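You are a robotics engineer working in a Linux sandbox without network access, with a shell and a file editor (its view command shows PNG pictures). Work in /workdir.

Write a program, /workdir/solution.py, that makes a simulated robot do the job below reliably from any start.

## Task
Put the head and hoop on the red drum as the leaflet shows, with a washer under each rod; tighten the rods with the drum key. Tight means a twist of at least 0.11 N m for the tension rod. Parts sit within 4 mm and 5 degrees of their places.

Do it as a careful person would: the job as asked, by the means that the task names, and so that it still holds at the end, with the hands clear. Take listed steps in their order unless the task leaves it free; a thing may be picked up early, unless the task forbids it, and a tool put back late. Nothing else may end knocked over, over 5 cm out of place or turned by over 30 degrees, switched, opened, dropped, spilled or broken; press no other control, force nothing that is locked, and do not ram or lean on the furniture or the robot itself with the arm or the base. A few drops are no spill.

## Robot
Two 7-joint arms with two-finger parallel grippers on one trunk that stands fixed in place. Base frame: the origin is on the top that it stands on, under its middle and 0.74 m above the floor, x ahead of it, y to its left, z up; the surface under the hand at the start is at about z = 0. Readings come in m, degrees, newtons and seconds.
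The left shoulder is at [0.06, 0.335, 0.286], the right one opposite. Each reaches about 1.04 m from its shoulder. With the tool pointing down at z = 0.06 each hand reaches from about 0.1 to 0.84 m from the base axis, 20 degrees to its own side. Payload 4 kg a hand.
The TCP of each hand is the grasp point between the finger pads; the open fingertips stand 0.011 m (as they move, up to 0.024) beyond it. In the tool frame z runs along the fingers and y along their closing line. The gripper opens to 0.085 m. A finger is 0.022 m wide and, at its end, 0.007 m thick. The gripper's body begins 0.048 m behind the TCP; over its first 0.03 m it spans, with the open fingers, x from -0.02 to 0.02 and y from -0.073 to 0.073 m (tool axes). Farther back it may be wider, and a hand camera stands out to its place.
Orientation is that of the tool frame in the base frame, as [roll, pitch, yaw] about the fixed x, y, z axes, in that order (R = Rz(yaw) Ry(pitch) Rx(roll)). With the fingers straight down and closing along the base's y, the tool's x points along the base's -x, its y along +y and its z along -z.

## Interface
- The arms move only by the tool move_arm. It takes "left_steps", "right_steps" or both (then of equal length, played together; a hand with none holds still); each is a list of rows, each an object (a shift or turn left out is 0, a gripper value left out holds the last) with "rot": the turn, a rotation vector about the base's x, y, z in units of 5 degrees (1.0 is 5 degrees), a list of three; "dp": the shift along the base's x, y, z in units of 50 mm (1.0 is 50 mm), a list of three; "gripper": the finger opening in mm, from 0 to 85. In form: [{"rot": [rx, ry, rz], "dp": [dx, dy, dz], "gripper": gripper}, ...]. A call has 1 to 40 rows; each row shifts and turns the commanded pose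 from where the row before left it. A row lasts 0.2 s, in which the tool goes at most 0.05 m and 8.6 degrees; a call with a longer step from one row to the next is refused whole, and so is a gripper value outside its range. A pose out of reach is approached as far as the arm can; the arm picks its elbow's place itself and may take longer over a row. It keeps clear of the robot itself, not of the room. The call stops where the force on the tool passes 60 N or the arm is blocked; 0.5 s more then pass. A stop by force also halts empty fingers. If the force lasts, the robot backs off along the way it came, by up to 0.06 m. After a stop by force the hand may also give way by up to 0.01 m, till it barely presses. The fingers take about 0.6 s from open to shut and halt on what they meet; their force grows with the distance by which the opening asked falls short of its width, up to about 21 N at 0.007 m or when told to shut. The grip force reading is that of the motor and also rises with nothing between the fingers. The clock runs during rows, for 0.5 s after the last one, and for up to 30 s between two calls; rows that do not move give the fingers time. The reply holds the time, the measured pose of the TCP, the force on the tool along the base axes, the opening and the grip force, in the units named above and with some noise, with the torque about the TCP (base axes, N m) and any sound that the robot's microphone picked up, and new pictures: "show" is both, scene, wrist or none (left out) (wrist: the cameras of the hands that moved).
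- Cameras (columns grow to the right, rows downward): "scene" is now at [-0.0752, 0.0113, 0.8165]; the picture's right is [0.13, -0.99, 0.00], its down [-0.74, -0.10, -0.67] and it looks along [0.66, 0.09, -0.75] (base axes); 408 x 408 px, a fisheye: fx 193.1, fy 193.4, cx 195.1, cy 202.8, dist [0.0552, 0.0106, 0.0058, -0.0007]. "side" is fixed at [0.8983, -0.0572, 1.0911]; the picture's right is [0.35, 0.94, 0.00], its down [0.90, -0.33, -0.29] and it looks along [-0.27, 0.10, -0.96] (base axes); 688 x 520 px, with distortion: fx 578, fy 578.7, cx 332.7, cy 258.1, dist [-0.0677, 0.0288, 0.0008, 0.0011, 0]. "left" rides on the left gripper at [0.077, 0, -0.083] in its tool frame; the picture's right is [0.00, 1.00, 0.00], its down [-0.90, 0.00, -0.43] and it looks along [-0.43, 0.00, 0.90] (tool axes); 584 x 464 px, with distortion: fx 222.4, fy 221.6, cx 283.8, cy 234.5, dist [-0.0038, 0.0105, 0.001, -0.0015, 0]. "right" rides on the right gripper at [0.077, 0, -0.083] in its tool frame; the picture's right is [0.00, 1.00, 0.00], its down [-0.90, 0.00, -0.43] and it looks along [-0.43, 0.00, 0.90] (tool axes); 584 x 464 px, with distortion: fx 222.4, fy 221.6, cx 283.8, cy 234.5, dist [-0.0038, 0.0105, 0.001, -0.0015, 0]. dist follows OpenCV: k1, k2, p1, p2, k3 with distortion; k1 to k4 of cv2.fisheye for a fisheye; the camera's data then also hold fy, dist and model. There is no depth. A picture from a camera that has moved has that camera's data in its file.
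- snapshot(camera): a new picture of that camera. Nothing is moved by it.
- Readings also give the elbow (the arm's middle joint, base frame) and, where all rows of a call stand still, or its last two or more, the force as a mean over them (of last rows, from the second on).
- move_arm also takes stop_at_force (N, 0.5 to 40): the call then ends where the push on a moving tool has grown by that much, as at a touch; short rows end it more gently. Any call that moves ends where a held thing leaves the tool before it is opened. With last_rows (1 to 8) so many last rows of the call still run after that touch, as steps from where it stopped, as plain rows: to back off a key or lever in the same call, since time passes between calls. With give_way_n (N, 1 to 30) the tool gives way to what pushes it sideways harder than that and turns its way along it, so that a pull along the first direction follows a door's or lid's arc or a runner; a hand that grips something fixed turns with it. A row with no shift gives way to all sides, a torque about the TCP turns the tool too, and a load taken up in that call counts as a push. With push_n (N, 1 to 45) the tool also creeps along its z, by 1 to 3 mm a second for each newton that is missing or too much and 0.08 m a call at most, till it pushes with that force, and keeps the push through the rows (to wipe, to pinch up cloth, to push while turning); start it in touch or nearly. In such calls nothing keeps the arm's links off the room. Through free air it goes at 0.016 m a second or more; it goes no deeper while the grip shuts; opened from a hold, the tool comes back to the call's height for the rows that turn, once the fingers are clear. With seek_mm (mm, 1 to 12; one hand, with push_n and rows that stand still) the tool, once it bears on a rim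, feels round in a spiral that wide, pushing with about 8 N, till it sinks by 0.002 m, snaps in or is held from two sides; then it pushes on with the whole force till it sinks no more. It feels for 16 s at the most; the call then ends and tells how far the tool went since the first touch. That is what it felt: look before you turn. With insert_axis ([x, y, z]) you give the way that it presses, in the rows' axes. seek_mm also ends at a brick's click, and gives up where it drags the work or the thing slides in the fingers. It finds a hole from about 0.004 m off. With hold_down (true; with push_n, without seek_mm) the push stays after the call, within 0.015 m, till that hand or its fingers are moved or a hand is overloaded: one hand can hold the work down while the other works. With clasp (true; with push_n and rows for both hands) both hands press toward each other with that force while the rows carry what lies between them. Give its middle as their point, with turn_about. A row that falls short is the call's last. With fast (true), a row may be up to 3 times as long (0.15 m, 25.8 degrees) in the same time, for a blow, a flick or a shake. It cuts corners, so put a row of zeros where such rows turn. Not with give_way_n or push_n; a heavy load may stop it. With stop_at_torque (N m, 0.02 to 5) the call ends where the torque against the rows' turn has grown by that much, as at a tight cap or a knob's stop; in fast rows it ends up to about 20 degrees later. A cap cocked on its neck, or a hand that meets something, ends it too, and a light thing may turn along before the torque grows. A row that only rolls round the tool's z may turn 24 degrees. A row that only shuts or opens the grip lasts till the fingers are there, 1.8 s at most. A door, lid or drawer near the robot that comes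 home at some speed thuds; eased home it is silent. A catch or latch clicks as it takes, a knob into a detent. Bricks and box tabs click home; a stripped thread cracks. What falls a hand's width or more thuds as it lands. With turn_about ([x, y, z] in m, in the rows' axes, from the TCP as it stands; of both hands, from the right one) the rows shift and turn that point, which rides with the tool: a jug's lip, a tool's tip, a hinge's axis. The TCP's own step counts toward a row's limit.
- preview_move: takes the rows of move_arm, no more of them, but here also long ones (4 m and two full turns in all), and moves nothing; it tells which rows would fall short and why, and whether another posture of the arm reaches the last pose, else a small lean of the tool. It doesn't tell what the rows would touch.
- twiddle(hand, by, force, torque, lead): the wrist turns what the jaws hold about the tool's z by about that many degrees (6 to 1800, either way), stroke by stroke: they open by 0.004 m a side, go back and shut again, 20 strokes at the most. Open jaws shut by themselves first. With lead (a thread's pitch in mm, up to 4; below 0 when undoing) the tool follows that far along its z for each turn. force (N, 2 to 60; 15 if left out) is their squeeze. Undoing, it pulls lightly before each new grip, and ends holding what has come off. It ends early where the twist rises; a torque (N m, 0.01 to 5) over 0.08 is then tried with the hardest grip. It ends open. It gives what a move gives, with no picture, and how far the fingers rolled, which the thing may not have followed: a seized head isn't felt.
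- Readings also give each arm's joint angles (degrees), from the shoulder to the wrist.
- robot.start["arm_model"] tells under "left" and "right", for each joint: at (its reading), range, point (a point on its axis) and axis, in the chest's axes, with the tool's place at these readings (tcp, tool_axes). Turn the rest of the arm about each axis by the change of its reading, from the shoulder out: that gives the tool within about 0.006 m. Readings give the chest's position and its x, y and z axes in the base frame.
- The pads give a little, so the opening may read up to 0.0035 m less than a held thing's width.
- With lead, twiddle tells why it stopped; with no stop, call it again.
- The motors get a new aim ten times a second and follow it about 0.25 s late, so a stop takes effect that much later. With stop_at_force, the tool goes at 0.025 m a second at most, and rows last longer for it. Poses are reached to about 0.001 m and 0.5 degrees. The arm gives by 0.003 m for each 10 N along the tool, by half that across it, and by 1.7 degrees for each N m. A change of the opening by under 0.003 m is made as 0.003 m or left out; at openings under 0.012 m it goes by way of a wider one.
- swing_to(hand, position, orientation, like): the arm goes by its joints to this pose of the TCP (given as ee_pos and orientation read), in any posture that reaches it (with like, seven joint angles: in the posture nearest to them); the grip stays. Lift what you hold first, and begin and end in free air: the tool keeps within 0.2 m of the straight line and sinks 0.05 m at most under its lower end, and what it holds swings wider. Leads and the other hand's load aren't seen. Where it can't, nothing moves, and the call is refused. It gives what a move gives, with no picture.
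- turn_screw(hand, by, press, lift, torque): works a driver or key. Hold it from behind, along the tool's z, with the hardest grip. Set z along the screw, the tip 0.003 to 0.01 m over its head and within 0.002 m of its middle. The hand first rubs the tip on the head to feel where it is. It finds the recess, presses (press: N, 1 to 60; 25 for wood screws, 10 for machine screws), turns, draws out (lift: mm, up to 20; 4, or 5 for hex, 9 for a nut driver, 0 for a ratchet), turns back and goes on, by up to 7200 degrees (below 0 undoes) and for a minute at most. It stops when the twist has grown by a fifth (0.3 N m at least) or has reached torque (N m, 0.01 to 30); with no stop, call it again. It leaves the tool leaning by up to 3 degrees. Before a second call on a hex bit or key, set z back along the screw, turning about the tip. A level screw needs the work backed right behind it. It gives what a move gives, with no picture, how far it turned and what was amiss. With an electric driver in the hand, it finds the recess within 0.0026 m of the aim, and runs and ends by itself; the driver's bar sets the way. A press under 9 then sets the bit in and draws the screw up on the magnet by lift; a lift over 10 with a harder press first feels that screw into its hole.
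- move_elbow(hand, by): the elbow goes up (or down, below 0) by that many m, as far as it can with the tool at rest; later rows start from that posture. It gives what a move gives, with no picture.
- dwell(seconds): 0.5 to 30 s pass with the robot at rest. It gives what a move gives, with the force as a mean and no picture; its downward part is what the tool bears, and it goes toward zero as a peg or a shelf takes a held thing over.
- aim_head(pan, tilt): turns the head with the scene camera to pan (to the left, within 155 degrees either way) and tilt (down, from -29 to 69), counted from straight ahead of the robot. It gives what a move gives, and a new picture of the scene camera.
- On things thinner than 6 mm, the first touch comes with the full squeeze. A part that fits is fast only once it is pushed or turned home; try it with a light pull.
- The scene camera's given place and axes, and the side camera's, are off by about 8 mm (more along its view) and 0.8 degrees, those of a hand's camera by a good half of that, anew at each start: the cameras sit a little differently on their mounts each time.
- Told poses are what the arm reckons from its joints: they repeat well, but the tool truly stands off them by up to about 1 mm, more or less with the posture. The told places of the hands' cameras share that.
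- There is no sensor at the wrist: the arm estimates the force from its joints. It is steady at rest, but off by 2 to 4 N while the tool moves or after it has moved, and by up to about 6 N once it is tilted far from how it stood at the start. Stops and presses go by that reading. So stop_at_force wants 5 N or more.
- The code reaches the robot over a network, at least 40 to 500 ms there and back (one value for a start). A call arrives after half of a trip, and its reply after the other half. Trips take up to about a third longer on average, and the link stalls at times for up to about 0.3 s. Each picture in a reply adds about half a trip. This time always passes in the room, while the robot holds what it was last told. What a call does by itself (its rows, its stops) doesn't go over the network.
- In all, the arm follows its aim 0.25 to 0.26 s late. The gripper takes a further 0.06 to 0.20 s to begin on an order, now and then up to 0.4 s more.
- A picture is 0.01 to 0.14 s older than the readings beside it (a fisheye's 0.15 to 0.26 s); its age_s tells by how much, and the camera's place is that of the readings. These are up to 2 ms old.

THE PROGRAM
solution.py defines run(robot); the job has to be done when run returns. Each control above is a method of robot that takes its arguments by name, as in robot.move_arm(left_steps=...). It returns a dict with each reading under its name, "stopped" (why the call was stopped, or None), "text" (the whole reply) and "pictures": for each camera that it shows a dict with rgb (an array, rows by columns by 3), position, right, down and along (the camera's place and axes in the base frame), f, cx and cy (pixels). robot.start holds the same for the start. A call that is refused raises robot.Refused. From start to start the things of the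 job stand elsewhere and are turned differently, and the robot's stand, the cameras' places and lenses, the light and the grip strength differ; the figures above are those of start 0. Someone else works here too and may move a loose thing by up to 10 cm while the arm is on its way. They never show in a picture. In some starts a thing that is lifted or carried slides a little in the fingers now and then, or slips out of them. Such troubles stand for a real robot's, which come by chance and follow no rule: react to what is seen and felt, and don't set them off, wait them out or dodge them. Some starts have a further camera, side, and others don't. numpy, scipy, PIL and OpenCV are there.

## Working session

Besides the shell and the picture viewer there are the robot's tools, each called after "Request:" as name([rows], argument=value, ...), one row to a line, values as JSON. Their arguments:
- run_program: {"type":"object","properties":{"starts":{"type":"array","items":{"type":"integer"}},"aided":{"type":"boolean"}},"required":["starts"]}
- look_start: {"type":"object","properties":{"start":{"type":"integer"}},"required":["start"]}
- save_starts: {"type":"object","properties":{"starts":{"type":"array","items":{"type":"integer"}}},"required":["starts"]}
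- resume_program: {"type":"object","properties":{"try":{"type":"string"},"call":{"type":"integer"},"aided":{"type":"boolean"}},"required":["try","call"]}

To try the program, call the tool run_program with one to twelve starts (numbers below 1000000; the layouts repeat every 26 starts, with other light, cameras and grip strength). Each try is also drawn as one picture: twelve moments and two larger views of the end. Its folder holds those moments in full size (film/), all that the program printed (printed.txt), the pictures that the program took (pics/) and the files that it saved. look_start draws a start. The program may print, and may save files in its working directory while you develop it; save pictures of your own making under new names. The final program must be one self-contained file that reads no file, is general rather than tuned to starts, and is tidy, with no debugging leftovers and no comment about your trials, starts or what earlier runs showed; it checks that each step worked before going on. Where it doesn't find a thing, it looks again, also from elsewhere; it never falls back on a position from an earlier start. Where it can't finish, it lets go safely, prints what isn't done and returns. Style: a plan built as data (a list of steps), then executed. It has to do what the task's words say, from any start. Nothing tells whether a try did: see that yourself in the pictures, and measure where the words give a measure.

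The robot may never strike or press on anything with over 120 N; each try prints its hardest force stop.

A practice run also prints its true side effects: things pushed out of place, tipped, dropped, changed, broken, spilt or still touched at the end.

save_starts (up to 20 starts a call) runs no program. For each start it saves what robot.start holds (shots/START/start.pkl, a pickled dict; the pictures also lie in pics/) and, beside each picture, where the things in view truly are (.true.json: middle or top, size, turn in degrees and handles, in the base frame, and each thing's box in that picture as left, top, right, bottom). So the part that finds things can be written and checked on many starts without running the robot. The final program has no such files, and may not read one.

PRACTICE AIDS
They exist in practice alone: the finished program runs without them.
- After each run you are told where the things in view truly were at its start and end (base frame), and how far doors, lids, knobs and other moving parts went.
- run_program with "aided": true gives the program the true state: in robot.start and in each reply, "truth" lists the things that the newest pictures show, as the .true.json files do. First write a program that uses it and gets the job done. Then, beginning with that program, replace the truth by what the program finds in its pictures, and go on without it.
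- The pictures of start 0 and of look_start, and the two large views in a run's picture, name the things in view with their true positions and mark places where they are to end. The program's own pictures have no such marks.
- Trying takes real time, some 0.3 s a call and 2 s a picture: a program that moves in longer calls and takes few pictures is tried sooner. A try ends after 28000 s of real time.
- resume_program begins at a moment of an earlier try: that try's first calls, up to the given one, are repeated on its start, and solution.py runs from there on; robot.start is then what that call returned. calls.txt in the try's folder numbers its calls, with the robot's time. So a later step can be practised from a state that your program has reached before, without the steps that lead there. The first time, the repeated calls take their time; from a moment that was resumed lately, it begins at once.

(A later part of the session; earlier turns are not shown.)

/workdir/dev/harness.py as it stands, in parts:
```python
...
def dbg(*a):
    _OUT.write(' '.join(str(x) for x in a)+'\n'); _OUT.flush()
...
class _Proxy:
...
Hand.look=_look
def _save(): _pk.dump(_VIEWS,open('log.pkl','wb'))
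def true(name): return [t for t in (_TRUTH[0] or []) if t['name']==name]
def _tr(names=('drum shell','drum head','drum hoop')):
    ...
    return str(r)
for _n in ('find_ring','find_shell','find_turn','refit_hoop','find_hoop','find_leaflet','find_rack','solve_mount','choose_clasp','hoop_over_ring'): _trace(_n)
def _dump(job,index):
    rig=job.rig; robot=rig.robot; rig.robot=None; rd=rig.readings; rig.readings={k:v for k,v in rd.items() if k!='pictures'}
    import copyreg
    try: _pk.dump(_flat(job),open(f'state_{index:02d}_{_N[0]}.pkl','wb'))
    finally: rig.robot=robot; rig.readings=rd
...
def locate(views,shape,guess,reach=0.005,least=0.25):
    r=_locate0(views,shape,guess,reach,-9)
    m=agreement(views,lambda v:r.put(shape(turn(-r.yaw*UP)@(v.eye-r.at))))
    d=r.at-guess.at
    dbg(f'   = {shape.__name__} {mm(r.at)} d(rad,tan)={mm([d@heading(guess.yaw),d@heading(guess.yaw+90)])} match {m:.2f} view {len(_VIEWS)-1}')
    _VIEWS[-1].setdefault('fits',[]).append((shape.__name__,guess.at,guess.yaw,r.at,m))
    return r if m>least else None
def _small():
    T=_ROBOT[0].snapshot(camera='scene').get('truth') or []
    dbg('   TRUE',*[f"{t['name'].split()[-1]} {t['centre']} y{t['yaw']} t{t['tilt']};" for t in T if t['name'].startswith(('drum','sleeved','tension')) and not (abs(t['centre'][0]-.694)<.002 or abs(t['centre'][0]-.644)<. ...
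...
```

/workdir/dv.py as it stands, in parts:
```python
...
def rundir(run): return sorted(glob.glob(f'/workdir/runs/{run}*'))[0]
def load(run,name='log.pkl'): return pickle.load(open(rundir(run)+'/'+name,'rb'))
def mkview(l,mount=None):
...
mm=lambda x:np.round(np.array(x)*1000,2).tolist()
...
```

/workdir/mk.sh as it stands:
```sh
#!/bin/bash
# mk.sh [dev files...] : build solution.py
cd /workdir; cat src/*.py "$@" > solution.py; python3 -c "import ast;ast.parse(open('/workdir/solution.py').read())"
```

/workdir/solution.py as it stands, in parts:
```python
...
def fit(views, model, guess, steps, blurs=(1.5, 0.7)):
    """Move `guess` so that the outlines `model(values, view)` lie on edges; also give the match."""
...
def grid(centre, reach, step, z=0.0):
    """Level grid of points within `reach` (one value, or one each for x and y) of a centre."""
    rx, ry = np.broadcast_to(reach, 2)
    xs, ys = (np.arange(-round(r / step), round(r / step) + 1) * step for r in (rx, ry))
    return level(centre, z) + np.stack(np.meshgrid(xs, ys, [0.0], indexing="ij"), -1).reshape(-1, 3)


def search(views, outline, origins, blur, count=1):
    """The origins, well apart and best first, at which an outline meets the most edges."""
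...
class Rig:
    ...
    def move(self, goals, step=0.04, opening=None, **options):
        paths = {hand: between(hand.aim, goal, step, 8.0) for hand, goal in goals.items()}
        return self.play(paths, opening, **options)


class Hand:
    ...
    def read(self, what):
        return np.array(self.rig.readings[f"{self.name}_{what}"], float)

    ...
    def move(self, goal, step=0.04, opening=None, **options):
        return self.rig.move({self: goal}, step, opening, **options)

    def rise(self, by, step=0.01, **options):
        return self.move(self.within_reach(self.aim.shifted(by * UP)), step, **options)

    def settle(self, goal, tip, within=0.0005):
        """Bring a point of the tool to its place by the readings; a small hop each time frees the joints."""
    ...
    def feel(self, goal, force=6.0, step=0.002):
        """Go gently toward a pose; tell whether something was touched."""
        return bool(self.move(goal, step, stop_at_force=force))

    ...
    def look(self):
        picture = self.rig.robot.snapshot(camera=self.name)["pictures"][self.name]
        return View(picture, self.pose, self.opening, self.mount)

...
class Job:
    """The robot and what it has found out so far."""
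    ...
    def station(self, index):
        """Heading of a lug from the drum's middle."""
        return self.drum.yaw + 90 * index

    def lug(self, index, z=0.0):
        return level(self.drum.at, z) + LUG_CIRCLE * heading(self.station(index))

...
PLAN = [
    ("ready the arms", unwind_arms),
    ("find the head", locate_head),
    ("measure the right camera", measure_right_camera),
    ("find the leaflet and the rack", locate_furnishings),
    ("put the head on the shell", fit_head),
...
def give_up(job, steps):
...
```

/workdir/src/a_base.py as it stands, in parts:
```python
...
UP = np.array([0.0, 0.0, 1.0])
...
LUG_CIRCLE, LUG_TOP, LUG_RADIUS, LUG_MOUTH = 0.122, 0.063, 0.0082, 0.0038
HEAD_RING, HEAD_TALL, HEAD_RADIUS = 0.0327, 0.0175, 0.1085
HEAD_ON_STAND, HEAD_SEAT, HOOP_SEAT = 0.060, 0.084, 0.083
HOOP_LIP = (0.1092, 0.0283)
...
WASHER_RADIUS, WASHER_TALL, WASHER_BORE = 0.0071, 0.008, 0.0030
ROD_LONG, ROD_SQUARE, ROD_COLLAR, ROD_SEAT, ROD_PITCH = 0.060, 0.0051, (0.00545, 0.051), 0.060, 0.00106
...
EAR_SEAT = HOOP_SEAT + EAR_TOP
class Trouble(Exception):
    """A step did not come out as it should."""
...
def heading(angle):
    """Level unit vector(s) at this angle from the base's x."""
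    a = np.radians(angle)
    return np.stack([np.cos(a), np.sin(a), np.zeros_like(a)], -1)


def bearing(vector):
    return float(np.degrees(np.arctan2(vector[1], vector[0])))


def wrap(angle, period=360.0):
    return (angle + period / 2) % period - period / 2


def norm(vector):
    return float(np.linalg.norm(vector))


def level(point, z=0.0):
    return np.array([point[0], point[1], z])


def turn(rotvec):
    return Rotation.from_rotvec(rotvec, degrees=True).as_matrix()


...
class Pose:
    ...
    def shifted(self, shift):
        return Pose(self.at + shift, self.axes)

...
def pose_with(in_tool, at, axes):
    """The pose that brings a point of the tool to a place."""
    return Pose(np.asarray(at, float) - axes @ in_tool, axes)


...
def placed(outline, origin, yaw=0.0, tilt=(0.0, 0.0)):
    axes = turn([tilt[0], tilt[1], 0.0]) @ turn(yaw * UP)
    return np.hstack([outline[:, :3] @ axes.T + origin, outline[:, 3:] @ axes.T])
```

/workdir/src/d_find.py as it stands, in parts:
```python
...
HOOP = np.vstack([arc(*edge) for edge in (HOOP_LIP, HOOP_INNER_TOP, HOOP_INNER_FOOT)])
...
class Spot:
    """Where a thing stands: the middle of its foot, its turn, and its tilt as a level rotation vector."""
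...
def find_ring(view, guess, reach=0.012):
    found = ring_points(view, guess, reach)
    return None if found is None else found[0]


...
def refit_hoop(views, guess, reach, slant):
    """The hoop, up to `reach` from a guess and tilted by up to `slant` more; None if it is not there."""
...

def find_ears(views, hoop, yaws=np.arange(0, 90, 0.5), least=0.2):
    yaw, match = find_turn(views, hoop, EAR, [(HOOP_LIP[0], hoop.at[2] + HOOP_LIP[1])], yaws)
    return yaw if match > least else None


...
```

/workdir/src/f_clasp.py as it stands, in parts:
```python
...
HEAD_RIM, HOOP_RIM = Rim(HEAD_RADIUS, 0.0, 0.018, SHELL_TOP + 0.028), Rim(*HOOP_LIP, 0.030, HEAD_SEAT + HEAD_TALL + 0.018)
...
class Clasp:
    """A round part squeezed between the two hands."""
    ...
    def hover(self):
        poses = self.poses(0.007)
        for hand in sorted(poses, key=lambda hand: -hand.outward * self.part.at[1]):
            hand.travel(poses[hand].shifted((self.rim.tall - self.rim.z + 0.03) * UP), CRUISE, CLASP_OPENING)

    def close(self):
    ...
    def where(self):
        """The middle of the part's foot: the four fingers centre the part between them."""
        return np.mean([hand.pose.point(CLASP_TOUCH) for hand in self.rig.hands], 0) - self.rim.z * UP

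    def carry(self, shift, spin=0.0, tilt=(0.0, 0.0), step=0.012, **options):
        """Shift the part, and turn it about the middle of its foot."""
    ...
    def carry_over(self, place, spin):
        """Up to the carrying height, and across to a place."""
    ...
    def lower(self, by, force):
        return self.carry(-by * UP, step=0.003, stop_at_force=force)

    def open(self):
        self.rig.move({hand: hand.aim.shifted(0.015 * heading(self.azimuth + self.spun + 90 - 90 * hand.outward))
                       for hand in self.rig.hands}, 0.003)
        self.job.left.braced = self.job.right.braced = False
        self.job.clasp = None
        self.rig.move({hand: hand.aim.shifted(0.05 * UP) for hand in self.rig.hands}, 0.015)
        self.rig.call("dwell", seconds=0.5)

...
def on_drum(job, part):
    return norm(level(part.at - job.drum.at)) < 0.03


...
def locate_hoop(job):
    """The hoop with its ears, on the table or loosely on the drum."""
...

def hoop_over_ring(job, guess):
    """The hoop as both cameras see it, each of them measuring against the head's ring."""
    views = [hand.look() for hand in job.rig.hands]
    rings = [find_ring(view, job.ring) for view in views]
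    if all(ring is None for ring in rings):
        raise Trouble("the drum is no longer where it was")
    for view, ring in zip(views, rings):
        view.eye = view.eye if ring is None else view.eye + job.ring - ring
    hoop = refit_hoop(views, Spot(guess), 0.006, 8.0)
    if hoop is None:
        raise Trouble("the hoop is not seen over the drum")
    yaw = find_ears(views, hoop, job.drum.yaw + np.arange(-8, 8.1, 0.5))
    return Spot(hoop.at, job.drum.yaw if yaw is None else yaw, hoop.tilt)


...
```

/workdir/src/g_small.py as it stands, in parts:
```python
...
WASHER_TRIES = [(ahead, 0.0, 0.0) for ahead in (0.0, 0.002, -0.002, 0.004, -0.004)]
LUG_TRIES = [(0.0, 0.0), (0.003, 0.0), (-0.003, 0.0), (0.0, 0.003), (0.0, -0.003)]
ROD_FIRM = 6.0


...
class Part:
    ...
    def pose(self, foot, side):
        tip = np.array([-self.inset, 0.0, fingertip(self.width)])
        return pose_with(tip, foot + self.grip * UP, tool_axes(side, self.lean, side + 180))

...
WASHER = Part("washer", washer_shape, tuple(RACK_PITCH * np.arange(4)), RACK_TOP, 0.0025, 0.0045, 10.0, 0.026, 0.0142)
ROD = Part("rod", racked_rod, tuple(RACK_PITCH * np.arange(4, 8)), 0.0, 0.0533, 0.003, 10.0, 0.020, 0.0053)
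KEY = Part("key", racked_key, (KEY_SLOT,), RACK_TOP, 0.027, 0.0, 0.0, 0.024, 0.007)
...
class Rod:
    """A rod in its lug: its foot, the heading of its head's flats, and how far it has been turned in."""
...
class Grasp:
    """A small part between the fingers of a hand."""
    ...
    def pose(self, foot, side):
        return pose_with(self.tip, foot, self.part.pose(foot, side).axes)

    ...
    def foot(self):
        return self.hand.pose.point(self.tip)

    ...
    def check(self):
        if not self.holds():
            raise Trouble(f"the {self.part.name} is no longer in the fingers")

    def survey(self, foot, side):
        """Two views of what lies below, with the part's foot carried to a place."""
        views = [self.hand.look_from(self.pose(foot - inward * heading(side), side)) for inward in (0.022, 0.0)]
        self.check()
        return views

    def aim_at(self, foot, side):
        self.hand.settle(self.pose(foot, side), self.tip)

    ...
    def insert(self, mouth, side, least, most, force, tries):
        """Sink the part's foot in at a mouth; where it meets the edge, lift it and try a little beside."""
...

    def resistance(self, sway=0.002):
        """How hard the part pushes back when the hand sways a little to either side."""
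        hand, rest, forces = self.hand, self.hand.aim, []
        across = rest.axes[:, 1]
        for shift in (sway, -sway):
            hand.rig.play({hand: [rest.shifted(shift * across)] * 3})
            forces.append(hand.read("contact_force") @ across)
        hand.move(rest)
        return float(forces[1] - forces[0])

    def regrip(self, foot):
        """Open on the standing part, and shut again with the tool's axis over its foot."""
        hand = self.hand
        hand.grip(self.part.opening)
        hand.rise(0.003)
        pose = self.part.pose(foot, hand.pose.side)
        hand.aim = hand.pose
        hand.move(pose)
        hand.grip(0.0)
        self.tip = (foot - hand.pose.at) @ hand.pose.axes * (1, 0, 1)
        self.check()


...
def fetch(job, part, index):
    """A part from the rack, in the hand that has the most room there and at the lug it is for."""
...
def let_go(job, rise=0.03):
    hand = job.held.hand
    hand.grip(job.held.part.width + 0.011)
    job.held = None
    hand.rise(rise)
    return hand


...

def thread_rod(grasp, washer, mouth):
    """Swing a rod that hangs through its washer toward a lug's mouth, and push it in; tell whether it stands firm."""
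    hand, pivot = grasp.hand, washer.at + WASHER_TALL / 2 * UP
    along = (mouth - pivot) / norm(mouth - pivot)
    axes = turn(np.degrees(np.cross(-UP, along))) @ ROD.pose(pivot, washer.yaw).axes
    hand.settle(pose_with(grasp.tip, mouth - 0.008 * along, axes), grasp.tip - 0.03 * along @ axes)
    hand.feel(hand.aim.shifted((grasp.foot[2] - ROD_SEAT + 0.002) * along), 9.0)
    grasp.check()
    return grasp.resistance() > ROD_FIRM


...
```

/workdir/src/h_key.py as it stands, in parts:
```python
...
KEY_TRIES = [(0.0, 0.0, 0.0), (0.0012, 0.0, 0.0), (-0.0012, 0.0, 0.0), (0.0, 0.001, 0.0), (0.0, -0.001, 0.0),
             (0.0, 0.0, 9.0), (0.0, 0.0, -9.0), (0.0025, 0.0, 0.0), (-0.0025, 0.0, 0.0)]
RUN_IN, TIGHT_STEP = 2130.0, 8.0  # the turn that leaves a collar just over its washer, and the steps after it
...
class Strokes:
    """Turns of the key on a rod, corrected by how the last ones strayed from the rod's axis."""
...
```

View /workdir/runs/039_start11/film.png

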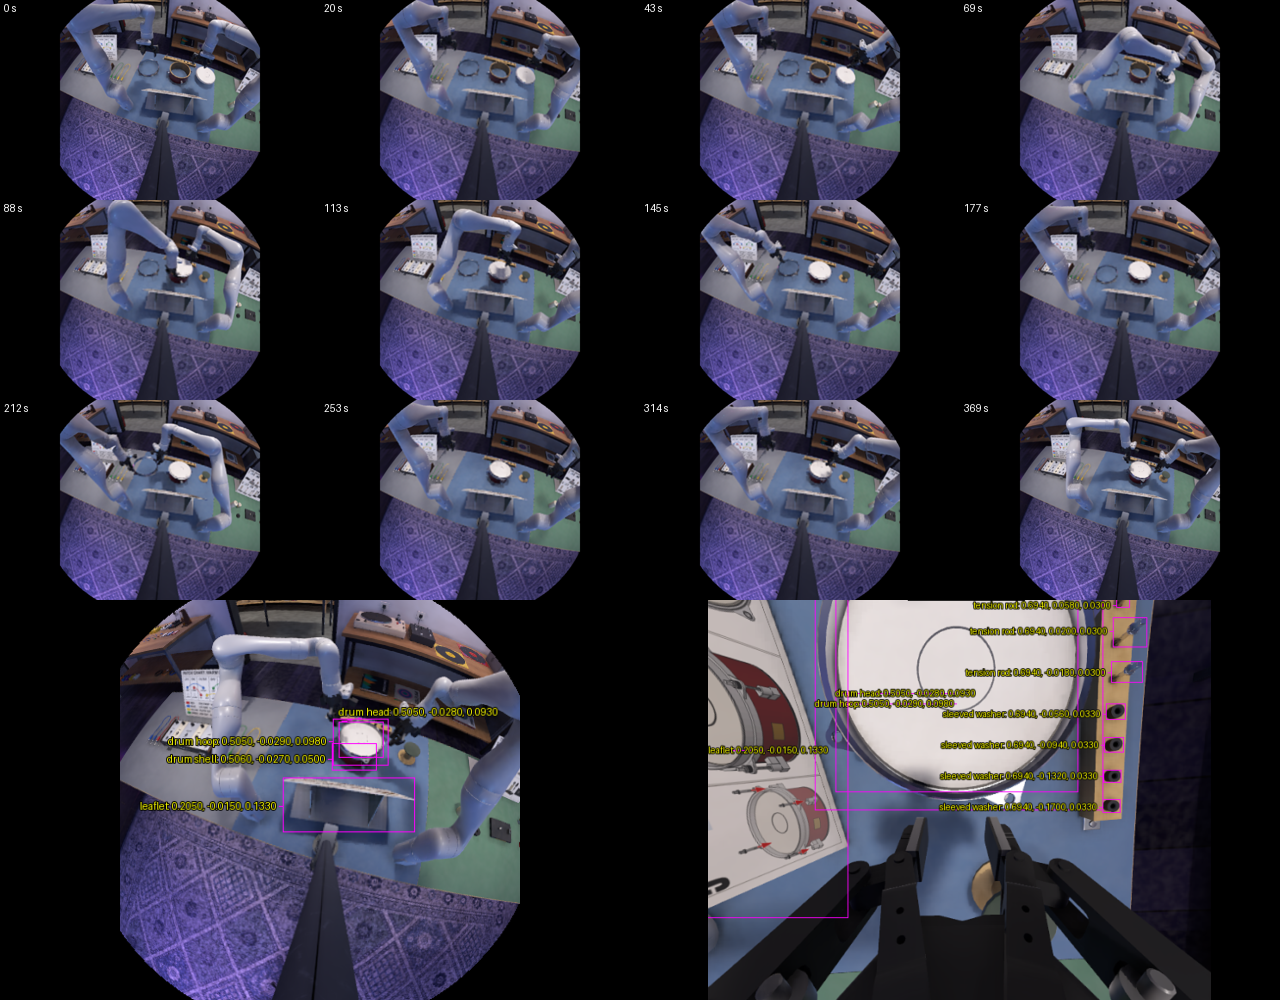

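```bash
cd /workdir && python3 - <<'E'
def sub(path,old,new):
    s=open(path).read(); assert s.count(old)==1,(path,old,s.count(old)); open(path,'w').write(s.replace(old,new))
s=open('src/g_small.py').read()
a=s.index('def thread_rod(')
s=s[:a]+'''def thread_rod(grasp, axis, side, swing):
    """Push a rod down along an axis, its tip swung a little off it; tell whether the lug's thread took it."""
    hand, along = grasp.hand, (swing - ROD.grip * UP) / norm(swing - ROD.grip * UP)
    axes = turn(np.degrees(np.cross(-UP, along))) @ ROD.pose(axis, side).axes
    hand.settle(pose_with(grasp.tip, level(axis + swing, LUG_TOP + 0.006), axes), grasp.tip)
    hand.feel(hand.aim.shifted((grasp.foot[2] - ROD_SEAT + 0.002) * along), 8.0)
    grasp.check()
    return grasp.firm() or grasp.firm()


def put_rod(job, index):
    side, washer, grasp = job.station(index), job.washers[index], job.held or fetch(job, ROD, index)
    washer = locate(grasp.survey(washer.at + (WASHER_TALL + 0.025) * UP, side), washer_on_ear, washer, 0.004, 0.22)
    if washer is None:
        raise Trouble("a washer was not found on its ear")
    grasp.insert(washer.at + WASHER_TALL * UP, side, 0.008, 0.030, 6.0, WASHER_TRIES)
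    toward = level(job.lug(index) - washer.at)
    axis = washer.at + toward * min(0.55, WASHER_PLAY / norm(toward))
    for swing in [np.zeros(3), *0.0025 * heading(bearing(toward) + np.array([0, 72, -72, 144, -144]))]:
        if thread_rod(grasp, axis, side, swing):
            job.washers[index], job.rods[index] = washer, Rod(level(grasp.foot, ROD_SEAT), side)
            return let_go(job)
        grasp.hand.rise(LUG_TOP + 0.005 - grasp.foot[2], 0.004)
    grasp.aim_at(level(washer.at, LUG_TOP + 0.008), side)
    raise Trouble("a rod does not go into its lug")
'''
a=s.index('    def resistance(self'); b=s.index('    def regrip(self')
s=s[:a]+'''    def firm(self):
        """Whether the part holds the hand still against a slight sway to either side."""
        hand, rest, places = self.hand, self.hand.aim, []
        across = rest.axes[:, 1]
        for sway in (0.002, -0.002):
            hand.rig.play({hand: [rest.shifted(sway * across)] * 3})
            places.append(hand.pose.at @ across)
        hand.move(rest)
        return places[0] - places[1] < 0.0007

'''+s[b:]
s=s.replace('''LUG_TRIES = [(0.0, 0.0), (0.003, 0.0), (-0.003, 0.0), (0.0, 0.003), (0.0, -0.003)]
ROD_FIRM = 6.0
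''','''WASHER_PLAY = 0.0015  # how far a rod can stand off the middle of an ear's hole
''')
s=s.replace('0.0, 0.0533, 0.003, 10.0','0.0, 0.0523, 0.003, 10.0')
open('src/g_small.py','w').write(s)
sub('src/h_key.py','''(0.0, 0.0, 9.0), (0.0, 0.0, -9.0), (0.0025, 0.0, 0.0), (-0.0025, 0.0, 0.0)]''','''(0.0, 0.0, 11.0), (0.0, 0.0, -11.0), (0.0025, 0.0, 0.0), (-0.0025, 0.0, 0.0),
             (0.0, 0.0, 23.0), (0.0, 0.0, -23.0), (0.0, 0.0, 36.0), (0.0, 0.0, -36.0)]''')
# hoop
sub('src/a_base.py','HEAD_ON_STAND, HEAD_SEAT, HOOP_SEAT = 0.060, 0.084, 0.083','HEAD_ON_STAND, HEAD_SEAT, HOOP_SEAT, HOOP_LOOSE = 0.060, 0.084, 0.083, 0.0847')
s=open('src/f_clasp.py').read()
a=s.index('def hoop_over_ring(')
s=s[:a]+'''def views_of_drum(job):
    """What both cameras see, each of them measuring against the head's ring."""
    views = [hand.look() for hand in job.rig.hands]
    rings = [find_ring(view, job.ring) for view in views]
    if all(ring is None for ring in rings):
        raise Trouble("the drum is no longer where it was")
    for view, ring in zip(views, rings):
        view.eye = view.eye if ring is None else view.eye + job.ring - ring
    return views


def with_ears(job, views, hoop):
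    if hoop is None:
        raise Trouble("the hoop is not seen over the drum")
    yaw = find_ears(views, hoop, job.drum.yaw + np.arange(-8, 8.1, 0.5), 0.15)
    return Spot(hoop.at, job.drum.yaw if yaw is None else yaw, hoop.tilt)


def set_hoop(job, hoop):
    """Clasp the hoop, line its ears up with the lugs and lower it; give where it then lies."""
    clasp = Clasp(job, HOOP_RIM, hoop, wrap(job.drum.yaw - hoop.yaw, 90) + np.array([-90, 0, 90]))
    clasp.hover()
    seen = resting_hoop([hand.look() for hand in job.rig.hands], level(hoop.at, HOOP_LOOSE * on_drum(job, hoop)))
    if seen is None or norm(level(seen.at - hoop.at)) > 0.008:
        raise Trouble("the hoop is no longer where it was")
    hoop.at, hoop.tilt = seen.at, seen.tilt
    clasp.close()
    clasp.carry_over(job.drum.at, clasp.spin)
    for attempt in range(5):
        views = views_of_drum(job)
        hoop = with_ears(job, views, refit_hoop(views, Spot(clasp.where()), 0.006, 8.0))
        shift, spin = level(job.drum.at, job.ring[2] + 0.007) - hoop.at, job.drum.yaw - hoop.yaw
        if norm(shift[:2]) < 0.001 and abs(shift[2]) < 0.003 and norm(hoop.tilt) < 1.0 and abs(spin) < 0.7 or attempt == 4:
            break
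        clasp.carry(shift, 0.8 * spin, -0.7 * np.array(hoop.tilt), 0.005)
    clasp.lower(hoop.at[2] - HOOP_LOOSE, 14)
    clasp.open()
    views = views_of_drum(job)
    return with_ears(job, views, resting_hoop(views, level(job.drum.at, HOOP_LOOSE)))


def fit_hoop_on(job):
    hoop = locate_hoop(job)
    for tolerance in (0.003, 0.0035, 0.0045):
        hoop = set_hoop(job, hoop)
        off = max(norm(level(hoop.at) + LUG_CIRCLE * heading(hoop.yaw + 90 * k) - job.lug(k)) for k in range(4))
        if off < tolerance and hoop.at[2] < HOOP_LOOSE + 0.002 and norm(hoop.tilt) < 2.2:
            job.drum_shape += [(0.112, EAR_SEAT), (HOOP_LIP[0], HOOP_SEAT + HOOP_RIM.tall)]
            job.lug_top = EAR_SEAT
            return
    raise Trouble("the hoop does not sit on the head")
'''
open('src/f_clasp.py','w').write(s)
sub('src/d_find.py','''def find_ears(''','''def resting_hoop(views, guess):
    """A hoop that rests near a place: lying level at that height, or else caught and tilted."""
    origin, = search(views, HOOP, grid(guess, 0.006, 0.001, guess[2]), 1.0)
    shift, match = fit(views, lambda values, view: placed(HOOP, origin + level(values)), (0, 0), (0.001, 0.001), (0.7,))
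    return Spot(origin + level(shift)) if match > 0.5 else refit_hoop(views, Spot(guess), 0.009, 8.0)


def find_ears(''')
# harness
sub('dev/harness.py',"def _save(): _pk.dump(_VIEWS,open('log.pkl','wb'))","""def _save():
    for k in range(0,len(_VIEWS),40): _pk.dump(_VIEWS[k:k+40],open(f'log{k//40}.pkl','wb'))""")
sub('dev/harness.py',"'choose_clasp','hoop_over_ring')","'choose_clasp','with_ears','resting_hoop')")
sub('dv.py',"def load(run,name='log.pkl'): return pickle.load(open(rundir(run)+'/'+name,'rb'))","def load(run): return [l for f in sorted(glob.glob(f'/workdir/runs/{run}/log*.pkl')) for l in pickle.load(open(f,'rb'))]")
E
cat > dev/s10.py <<'E'
def _rodtruth(hand,at):
    T=_ROBOT[0].snapshot(camera=hand.name).get('truth') or []
    return [(t['name'][:3],t['centre'],t['yaw'],t['tilt']) for t in T if t['name'] in('tension rod','sleeved washer','drum key') and norm(level(np.array(t['centre'])-at))<0.02]
_thread0=thread_rod
def thread_rod(grasp,axis,side,swing):
    r=_thread0(grasp,axis,side,swing); dbg('THREAD',grasp.hand.name,mm(swing@turn(side*UP))[:2],r,f'z{grasp.foot[2]*1e3:.1f}',_rodtruth(grasp.hand,axis)); return r
_firm0=Grasp.firm
def _firm(self):
    hand=self.hand; P=[]; p0=hand.rig.play; across=hand.aim.axes[:,1]
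    def play(*a,**k): r=p0(*a,**k); P.append(hand.pose.at@across); return r
    hand.rig.play=play
    try: r=_firm0(self)
    finally: del hand.rig.play
    dbg('FIRM',f'{(P[0]-P[1])*1e3:.1f}'); return r
Grasp.firm=_firm
_rest0=resting_hoop
def resting_hoop(views,guess):
    origin, = search(views, HOOP, grid(guess, 0.006, 0.001, guess[2]), 1.0)
    shift, match = fit(views, lambda values, view: placed(HOOP, origin + level(values)), (0, 0), (0.001, 0.001), (0.7,))
    dbg('FLAT',mm(origin+level(shift)),f'{match:.2f}'); return _rest0(views,guess)
_release0=Strokes.release
def _release(self):
    w=self.hand.opening; t=_release0(self); dbg('TWIST',f'{self.rod.turned:.0f} {t:.2f} w{w*1000:.1f}'); return t
Strokes.release=_release
def _go(job,first=0,last=99):
    t0=_time.time()
    try:
        for i,(name,f,*a) in enumerate(PLAN):
            if not first<=i<=last: continue
            _TAG[0]=f.__name__; dbg('STEP',i,name,f'real {_time.time()-t0:.0f} robot {job.rig.readings["time"]}')
            if not attempt(job,name,f,*a): dbg('GAVEUP',name); _wreck(job); give_up(job,PLAN[i:]); break
            if f in(fit_hoop_on,clear_hands) or i==14: _small()
            _dump(job,i)
    except Exception:
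        dbg('FAIL',_tb.format_exc())
    _save()
def _wreck(job):
    _TAG[0]='wreck'; _small()
    for h in job.rig.hands: h.look()
def run(robot):
    _MOST[0]=1100; _LONGEST[0]=4200
    robot=_ROBOT[0]=_Proxy(robot); _go(Job(robot))
E
./mk.sh dev/harness.py dev/s10.py && python3 -c "import solution" && python3 -m pyflakes solution.py 2>&1 | head
```

```text
python3.13: No module named pyflakes
```

```bash
cd /workdir && ls && wc -l src/* && cat mk.sh summ.sh show.sh && cat dev/harness.py dev/s10.py
```

```text
M019.pkl
bundle.py
cal0.npy
cal1.py
cal2.py
crop.py
dev
dv.py
mk.sh
mont.py
out.txt
pics
prof.py
runs
shots
show.sh
solution.py
src
start0
summ.sh
t1.py
t10.py
t11.py
t12.py
t13.py
t14.py
t15.py
t16.py
t2.py
t3.py
t4.py
t5.py
t6.py
t7.py
t8.py
t9.py
truth.py
v
vis.py
  160 src/a_base.py
  155 src/b_view.py
  216 src/c_rig.py
  178 src/d_find.py
  150 src/e_job.py
  247 src/f_clasp.py
  265 src/g_small.py
  212 src/h_key.py
   30 src/y_plan.py
   62 src/z_run.py
 1675 total
#!/bin/bash
# mk.sh [dev files...] : build solution.py
cd /workdir; cat src/*.py "$@" > solution.py; python3 -c "import ast;ast.parse(open('/workdir/solution.py').read())"
#!/bin/bash
# summ.sh RUN : troubles per start
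for d in /workdir/runs/$1_start*; do echo "== ${d##*/} last: $(grep ^STEP $d/out.txt | tail -1)"; grep -E "^PRINT|^GAVEUP|Error|^FAIL" $d/out.txt | cut -c1-150; grep HELD $d/out.txt | awk '{gsub(/[][,]/,""); if ($3*$3+$4*$4+$5*$5>6 || $7>2) print "   ",$0}'; done
#!/bin/bash
# show.sh run [from] [to] : compact log
f=$(ls -d /workdir/runs/$1* | head -1)/out.txt
awk -v p="${2:-STEP}" -v q="${3:-^NEVER}" '$0~p{f=1} $0~q{f=0} f' $f | grep -vE "^  #[0-9]+ view|= find_ring|TRUE" | sed 's/ Tz[-0-9.]* / /g; s/ q7=[-0-9.]*//g; s/, / /g; s/ t=[0-9.]*//; s/stopped in row.*changed by.*/touch/; s/d(rad tan)=/d/; s/d(rad,tan)=/d/' | cut -c1-${W:-170}


# ================= development harness (never part of the final program)
import pickle as _pk, os as _os, time as _time, traceback as _tb, builtins as _bi
_MADE=[0]; _MOST=[1100]; _LONGEST=[4200]; _T0=_time.time()
_OUT=open('out.txt','w'); _VIEWS=[]; _TAG=['']; _N=[0]; _W=[110]; _ROBOT=[None]; _TRUTH=[None]
def dbg(*a):
    _OUT.write(' '.join(str(x) for x in a)+'\n'); _OUT.flush()
def print(*a): dbg('PRINT',*a); _bi.print(*a)
mm=lambda x:np.round(np.array(x)*1000,1).tolist()
class _Proxy:
    def __init__(s,r): s._r=r; s.start=r.start; s.Refused=r.Refused
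    def __getattr__(s,n):
        f=getattr(s._r,n)
        def g(**k):
            _N[0]+=1; _MADE[0]+=1
            if _MADE[0]>_MOST[0] or _time.time()-_T0>_LONGEST[0]: raise RuntimeError('harness limit')
            r=f(**k)
            if r.get('truth') is not None: _TRUTH[0]=r['truth']
            if n!='snapshot':
                hs=[h for h in('left','right') if h+'_steps' in k or k.get('hand')==h or n=='dwell']
                ex=[l for l in r['text'].split('\n') if not l.startswith(('time','left_','right_','chest','head pan','left joints','right joints'))]
                dbg(f"  #{_N[0]} t={r['time']} {n if n!='move_arm' else len(k.get('left_steps') or k.get('right_steps'))}",*[f"{h[0]} {mm(r[h+'_ee_pos'])} {r[h+'_orientation']} F{r[h+'_contact_force']} Tz{r[h+'_ft_torque'][2]} w{r[h+'_grip_width']*1000:.1f} q7={r[h+'_joint angles'][6]}" for h in hs],('>> '+' | '.join(e[:_W[0]] for e in ex)) if ex else '')
            return r
        return g
_look0=Hand.look
def _look(self):
    v=_look0(self)
    _VIEWS.append(dict(tag=_TAG[0],n=_N[0],cam=self.name,pic=v.picture,at=v.pose.at,axes=v.pose.axes,opening=v.opening,mount=self.mount.copy(),truth=_TRUTH[0]))
    dbg(f'  #{_N[0]} view {len(_VIEWS)-1} {self.name}')
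    return v
Hand.look=_look
def _save():
    for k in range(0,len(_VIEWS),40): _pk.dump(_VIEWS[k:k+40],open(f'log{k//40}.pkl','wb'))
def true(name): return [t for t in (_TRUTH[0] or []) if t['name']==name]
def _tr(names=('drum shell','drum head','drum hoop')):
    T=_ROBOT[0].snapshot(camera='scene').get('truth') or []
    dbg('   TRUE',*[f"{t['name'][5:]} {t['centre']} y{t['yaw']} t{t['tilt']};" for t in T if t['name'] in names])
def _trace(name):
    f=globals()[name]
    def g(*a,**k):
        r=f(*a,**k); dbg('   =',name,_fmt(r)); return r
    globals()[name]=g
def _fmt(r):
    if isinstance(r,Spot): return f'Spot({mm(r.at)},{r.yaw:.2f},{np.round(r.tilt,2).tolist()})'
    if isinstance(r,tuple): return '('+', '.join(_fmt(x) for x in r)+')'
    if isinstance(r,np.ndarray): return str(mm(r))
    if isinstance(r,float): return f'{r:.4g}'
    return str(r)
for _n in ('find_ring','find_shell','find_turn','refit_hoop','find_hoop','find_leaflet','find_rack','solve_mount','choose_clasp','with_ears','resting_hoop'): _trace(_n)
def _dump(job,index):
    rig=job.rig; robot=rig.robot; rig.robot=None; rd=rig.readings; rig.readings={k:v for k,v in rd.items() if k!='pictures'}
    import copyreg
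    try: _pk.dump(_flat(job),open(f'state_{index:02d}_{_N[0]}.pkl','wb'))
    finally: rig.robot=robot; rig.readings=rd
def _flat(o):
    if isinstance(o,Hand): return ('Hand',o.name)
    if isinstance(o,Job): return dict(job={k:_flat(v) for k,v in vars(o).items() if k not in('rig','left','right')},hands={h.name:{k:_flat(v) for k,v in vars(h).items() if k!='rig'} for h in o.rig.hands})
    if hasattr(o,'__dataclass_fields__'): return ('DC',type(o).__name__,{k:_flat(v) for k,v in vars(o).items()})
    if isinstance(o,list): return [_flat(x) for x in o]
    if isinstance(o,dict): return {k:_flat(v) for k,v in o.items()}
    return o
def _unflat(o,job):
    if isinstance(o,tuple) and o and isinstance(o[0],str) and o[0]=='Hand': return getattr(job,o[1])
    if isinstance(o,tuple) and o and isinstance(o[0],str) and o[0]=='DC': return globals()[o[1]](**{k:_unflat(v,job) for k,v in o[2].items()})
    if isinstance(o,list): return [_unflat(x,job) for x in o]
    if isinstance(o,dict): return {k:_unflat(v,job) for k,v in o.items()}
    return o
def _restore(robot,path):
    import glob as _g
    path=_g.glob(path)[0]; st=_pk.load(open(path,'rb')); _N[0]=int(path[:-4].split('_')[-1])
    s0=_pk.load(open('/workdir/shots/0/start.pkl','rb')); robot.start=dict(robot.start); robot.start.setdefault('arm_model',s0['arm_model'])
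    job=Job(robot)
    for k,v in st['job'].items(): setattr(job,k,_unflat(v,job))
    for h in job.rig.hands:
        for k,v in st['hands'][h.name].items(): setattr(h,k,_unflat(v,job))
    return job
_locate0=locate
def locate(views,shape,guess,reach=0.005,least=0.25):
    r=_locate0(views,shape,guess,reach,-9)
    m=agreement(views,lambda v:r.put(shape(turn(-r.yaw*UP)@(v.eye-r.at))))
    d=r.at-guess.at
    dbg(f'   = {shape.__name__} {mm(r.at)} d(rad,tan)={mm([d@heading(guess.yaw),d@heading(guess.yaw+90)])} match {m:.2f} view {len(_VIEWS)-1}')
    _VIEWS[-1].setdefault('fits',[]).append((shape.__name__,guess.at,guess.yaw,r.at,m))
    return r if m>least else None
def _small():
    T=_ROBOT[0].snapshot(camera='scene').get('truth') or []
    dbg('   TRUE',*[f"{t['name'].split()[-1]} {t['centre']} y{t['yaw']} t{t['tilt']};" for t in T if t['name'].startswith(('drum','sleeved','tension')) and not (abs(t['centre'][0]-.694)<.002 or abs(t['centre'][0]-.644)<.002 and t['centre'][2]<.06)])
_flat0=_flat; _unflat0=_unflat
def _flat(o):
    if isinstance(o,Grasp): return ('Grasp',o.hand.name,o.part.name,o.tip)
    return _flat0(o)
def _unflat(o,job):
    if isinstance(o,tuple) and o and isinstance(o[0],str) and o[0]=='Grasp':
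        h=getattr(job,o[1]); g=Grasp(h,globals()[o[2].upper()],h.pose.at); g.tip=o[3]; return g
    return _unflat0(o,job)
def _rodtruth(hand,at):
    T=_ROBOT[0].snapshot(camera=hand.name).get('truth') or []
    return [(t['name'][:3],t['centre'],t['yaw'],t['tilt']) for t in T if t['name'] in('tension rod','sleeved washer','drum key') and norm(level(np.array(t['centre'])-at))<0.02]
_thread0=thread_rod
def thread_rod(grasp,axis,side,swing):
    r=_thread0(grasp,axis,side,swing); dbg('THREAD',grasp.hand.name,mm(swing@turn(side*UP))[:2],r,f'z{grasp.foot[2]*1e3:.1f}',_rodtruth(grasp.hand,axis)); return r
_firm0=Grasp.firm
def _firm(self):
    hand=self.hand; P=[]; p0=hand.rig.play; across=hand.aim.axes[:,1]
    def play(*a,**k): r=p0(*a,**k); P.append(hand.pose.at@across); return r
    hand.rig.play=play
    try: r=_firm0(self)
    finally: del hand.rig.play
    dbg('FIRM',f'{(P[0]-P[1])*1e3:.1f}'); return r
Grasp.firm=_firm
_rest0=resting_hoop
def resting_hoop(views,guess):
    origin, = search(views, HOOP, grid(guess, 0.006, 0.001, guess[2]), 1.0)
    shift, match = fit(views, lambda values, view: placed(HOOP, origin + level(values)), (0, 0), (0.001, 0.001), (0.7,))
    dbg('FLAT',mm(origin+level(shift)),f'{match:.2f}'); return _rest0(views,guess)
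_release0=Strokes.release
def _release(self):
    w=self.hand.opening; t=_release0(self); dbg('TWIST',f'{self.rod.turned:.0f} {t:.2f} w{w*1000:.1f}'); return t
Strokes.release=_release
def _go(job,first=0,last=99):
    t0=_time.time()
    try:
        for i,(name,f,*a) in enumerate(PLAN):
            if not first<=i<=last: continue
            _TAG[0]=f.__name__; dbg('STEP',i,name,f'real {_time.time()-t0:.0f} robot {job.rig.readings["time"]}')
            if not attempt(job,name,f,*a): dbg('GAVEUP',name); _wreck(job); give_up(job,PLAN[i:]); break
            if f in(fit_hoop_on,clear_hands) or i==14: _small()
            _dump(job,i)
    except Exception:
        dbg('FAIL',_tb.format_exc())
    _save()
def _wreck(job):
    _TAG[0]='wreck'; _small()
    for h in job.rig.hands: h.look()
def run(robot):
    _MOST[0]=1100; _LONGEST[0]=4200
    robot=_ROBOT[0]=_Proxy(robot); _go(Job(robot))
```

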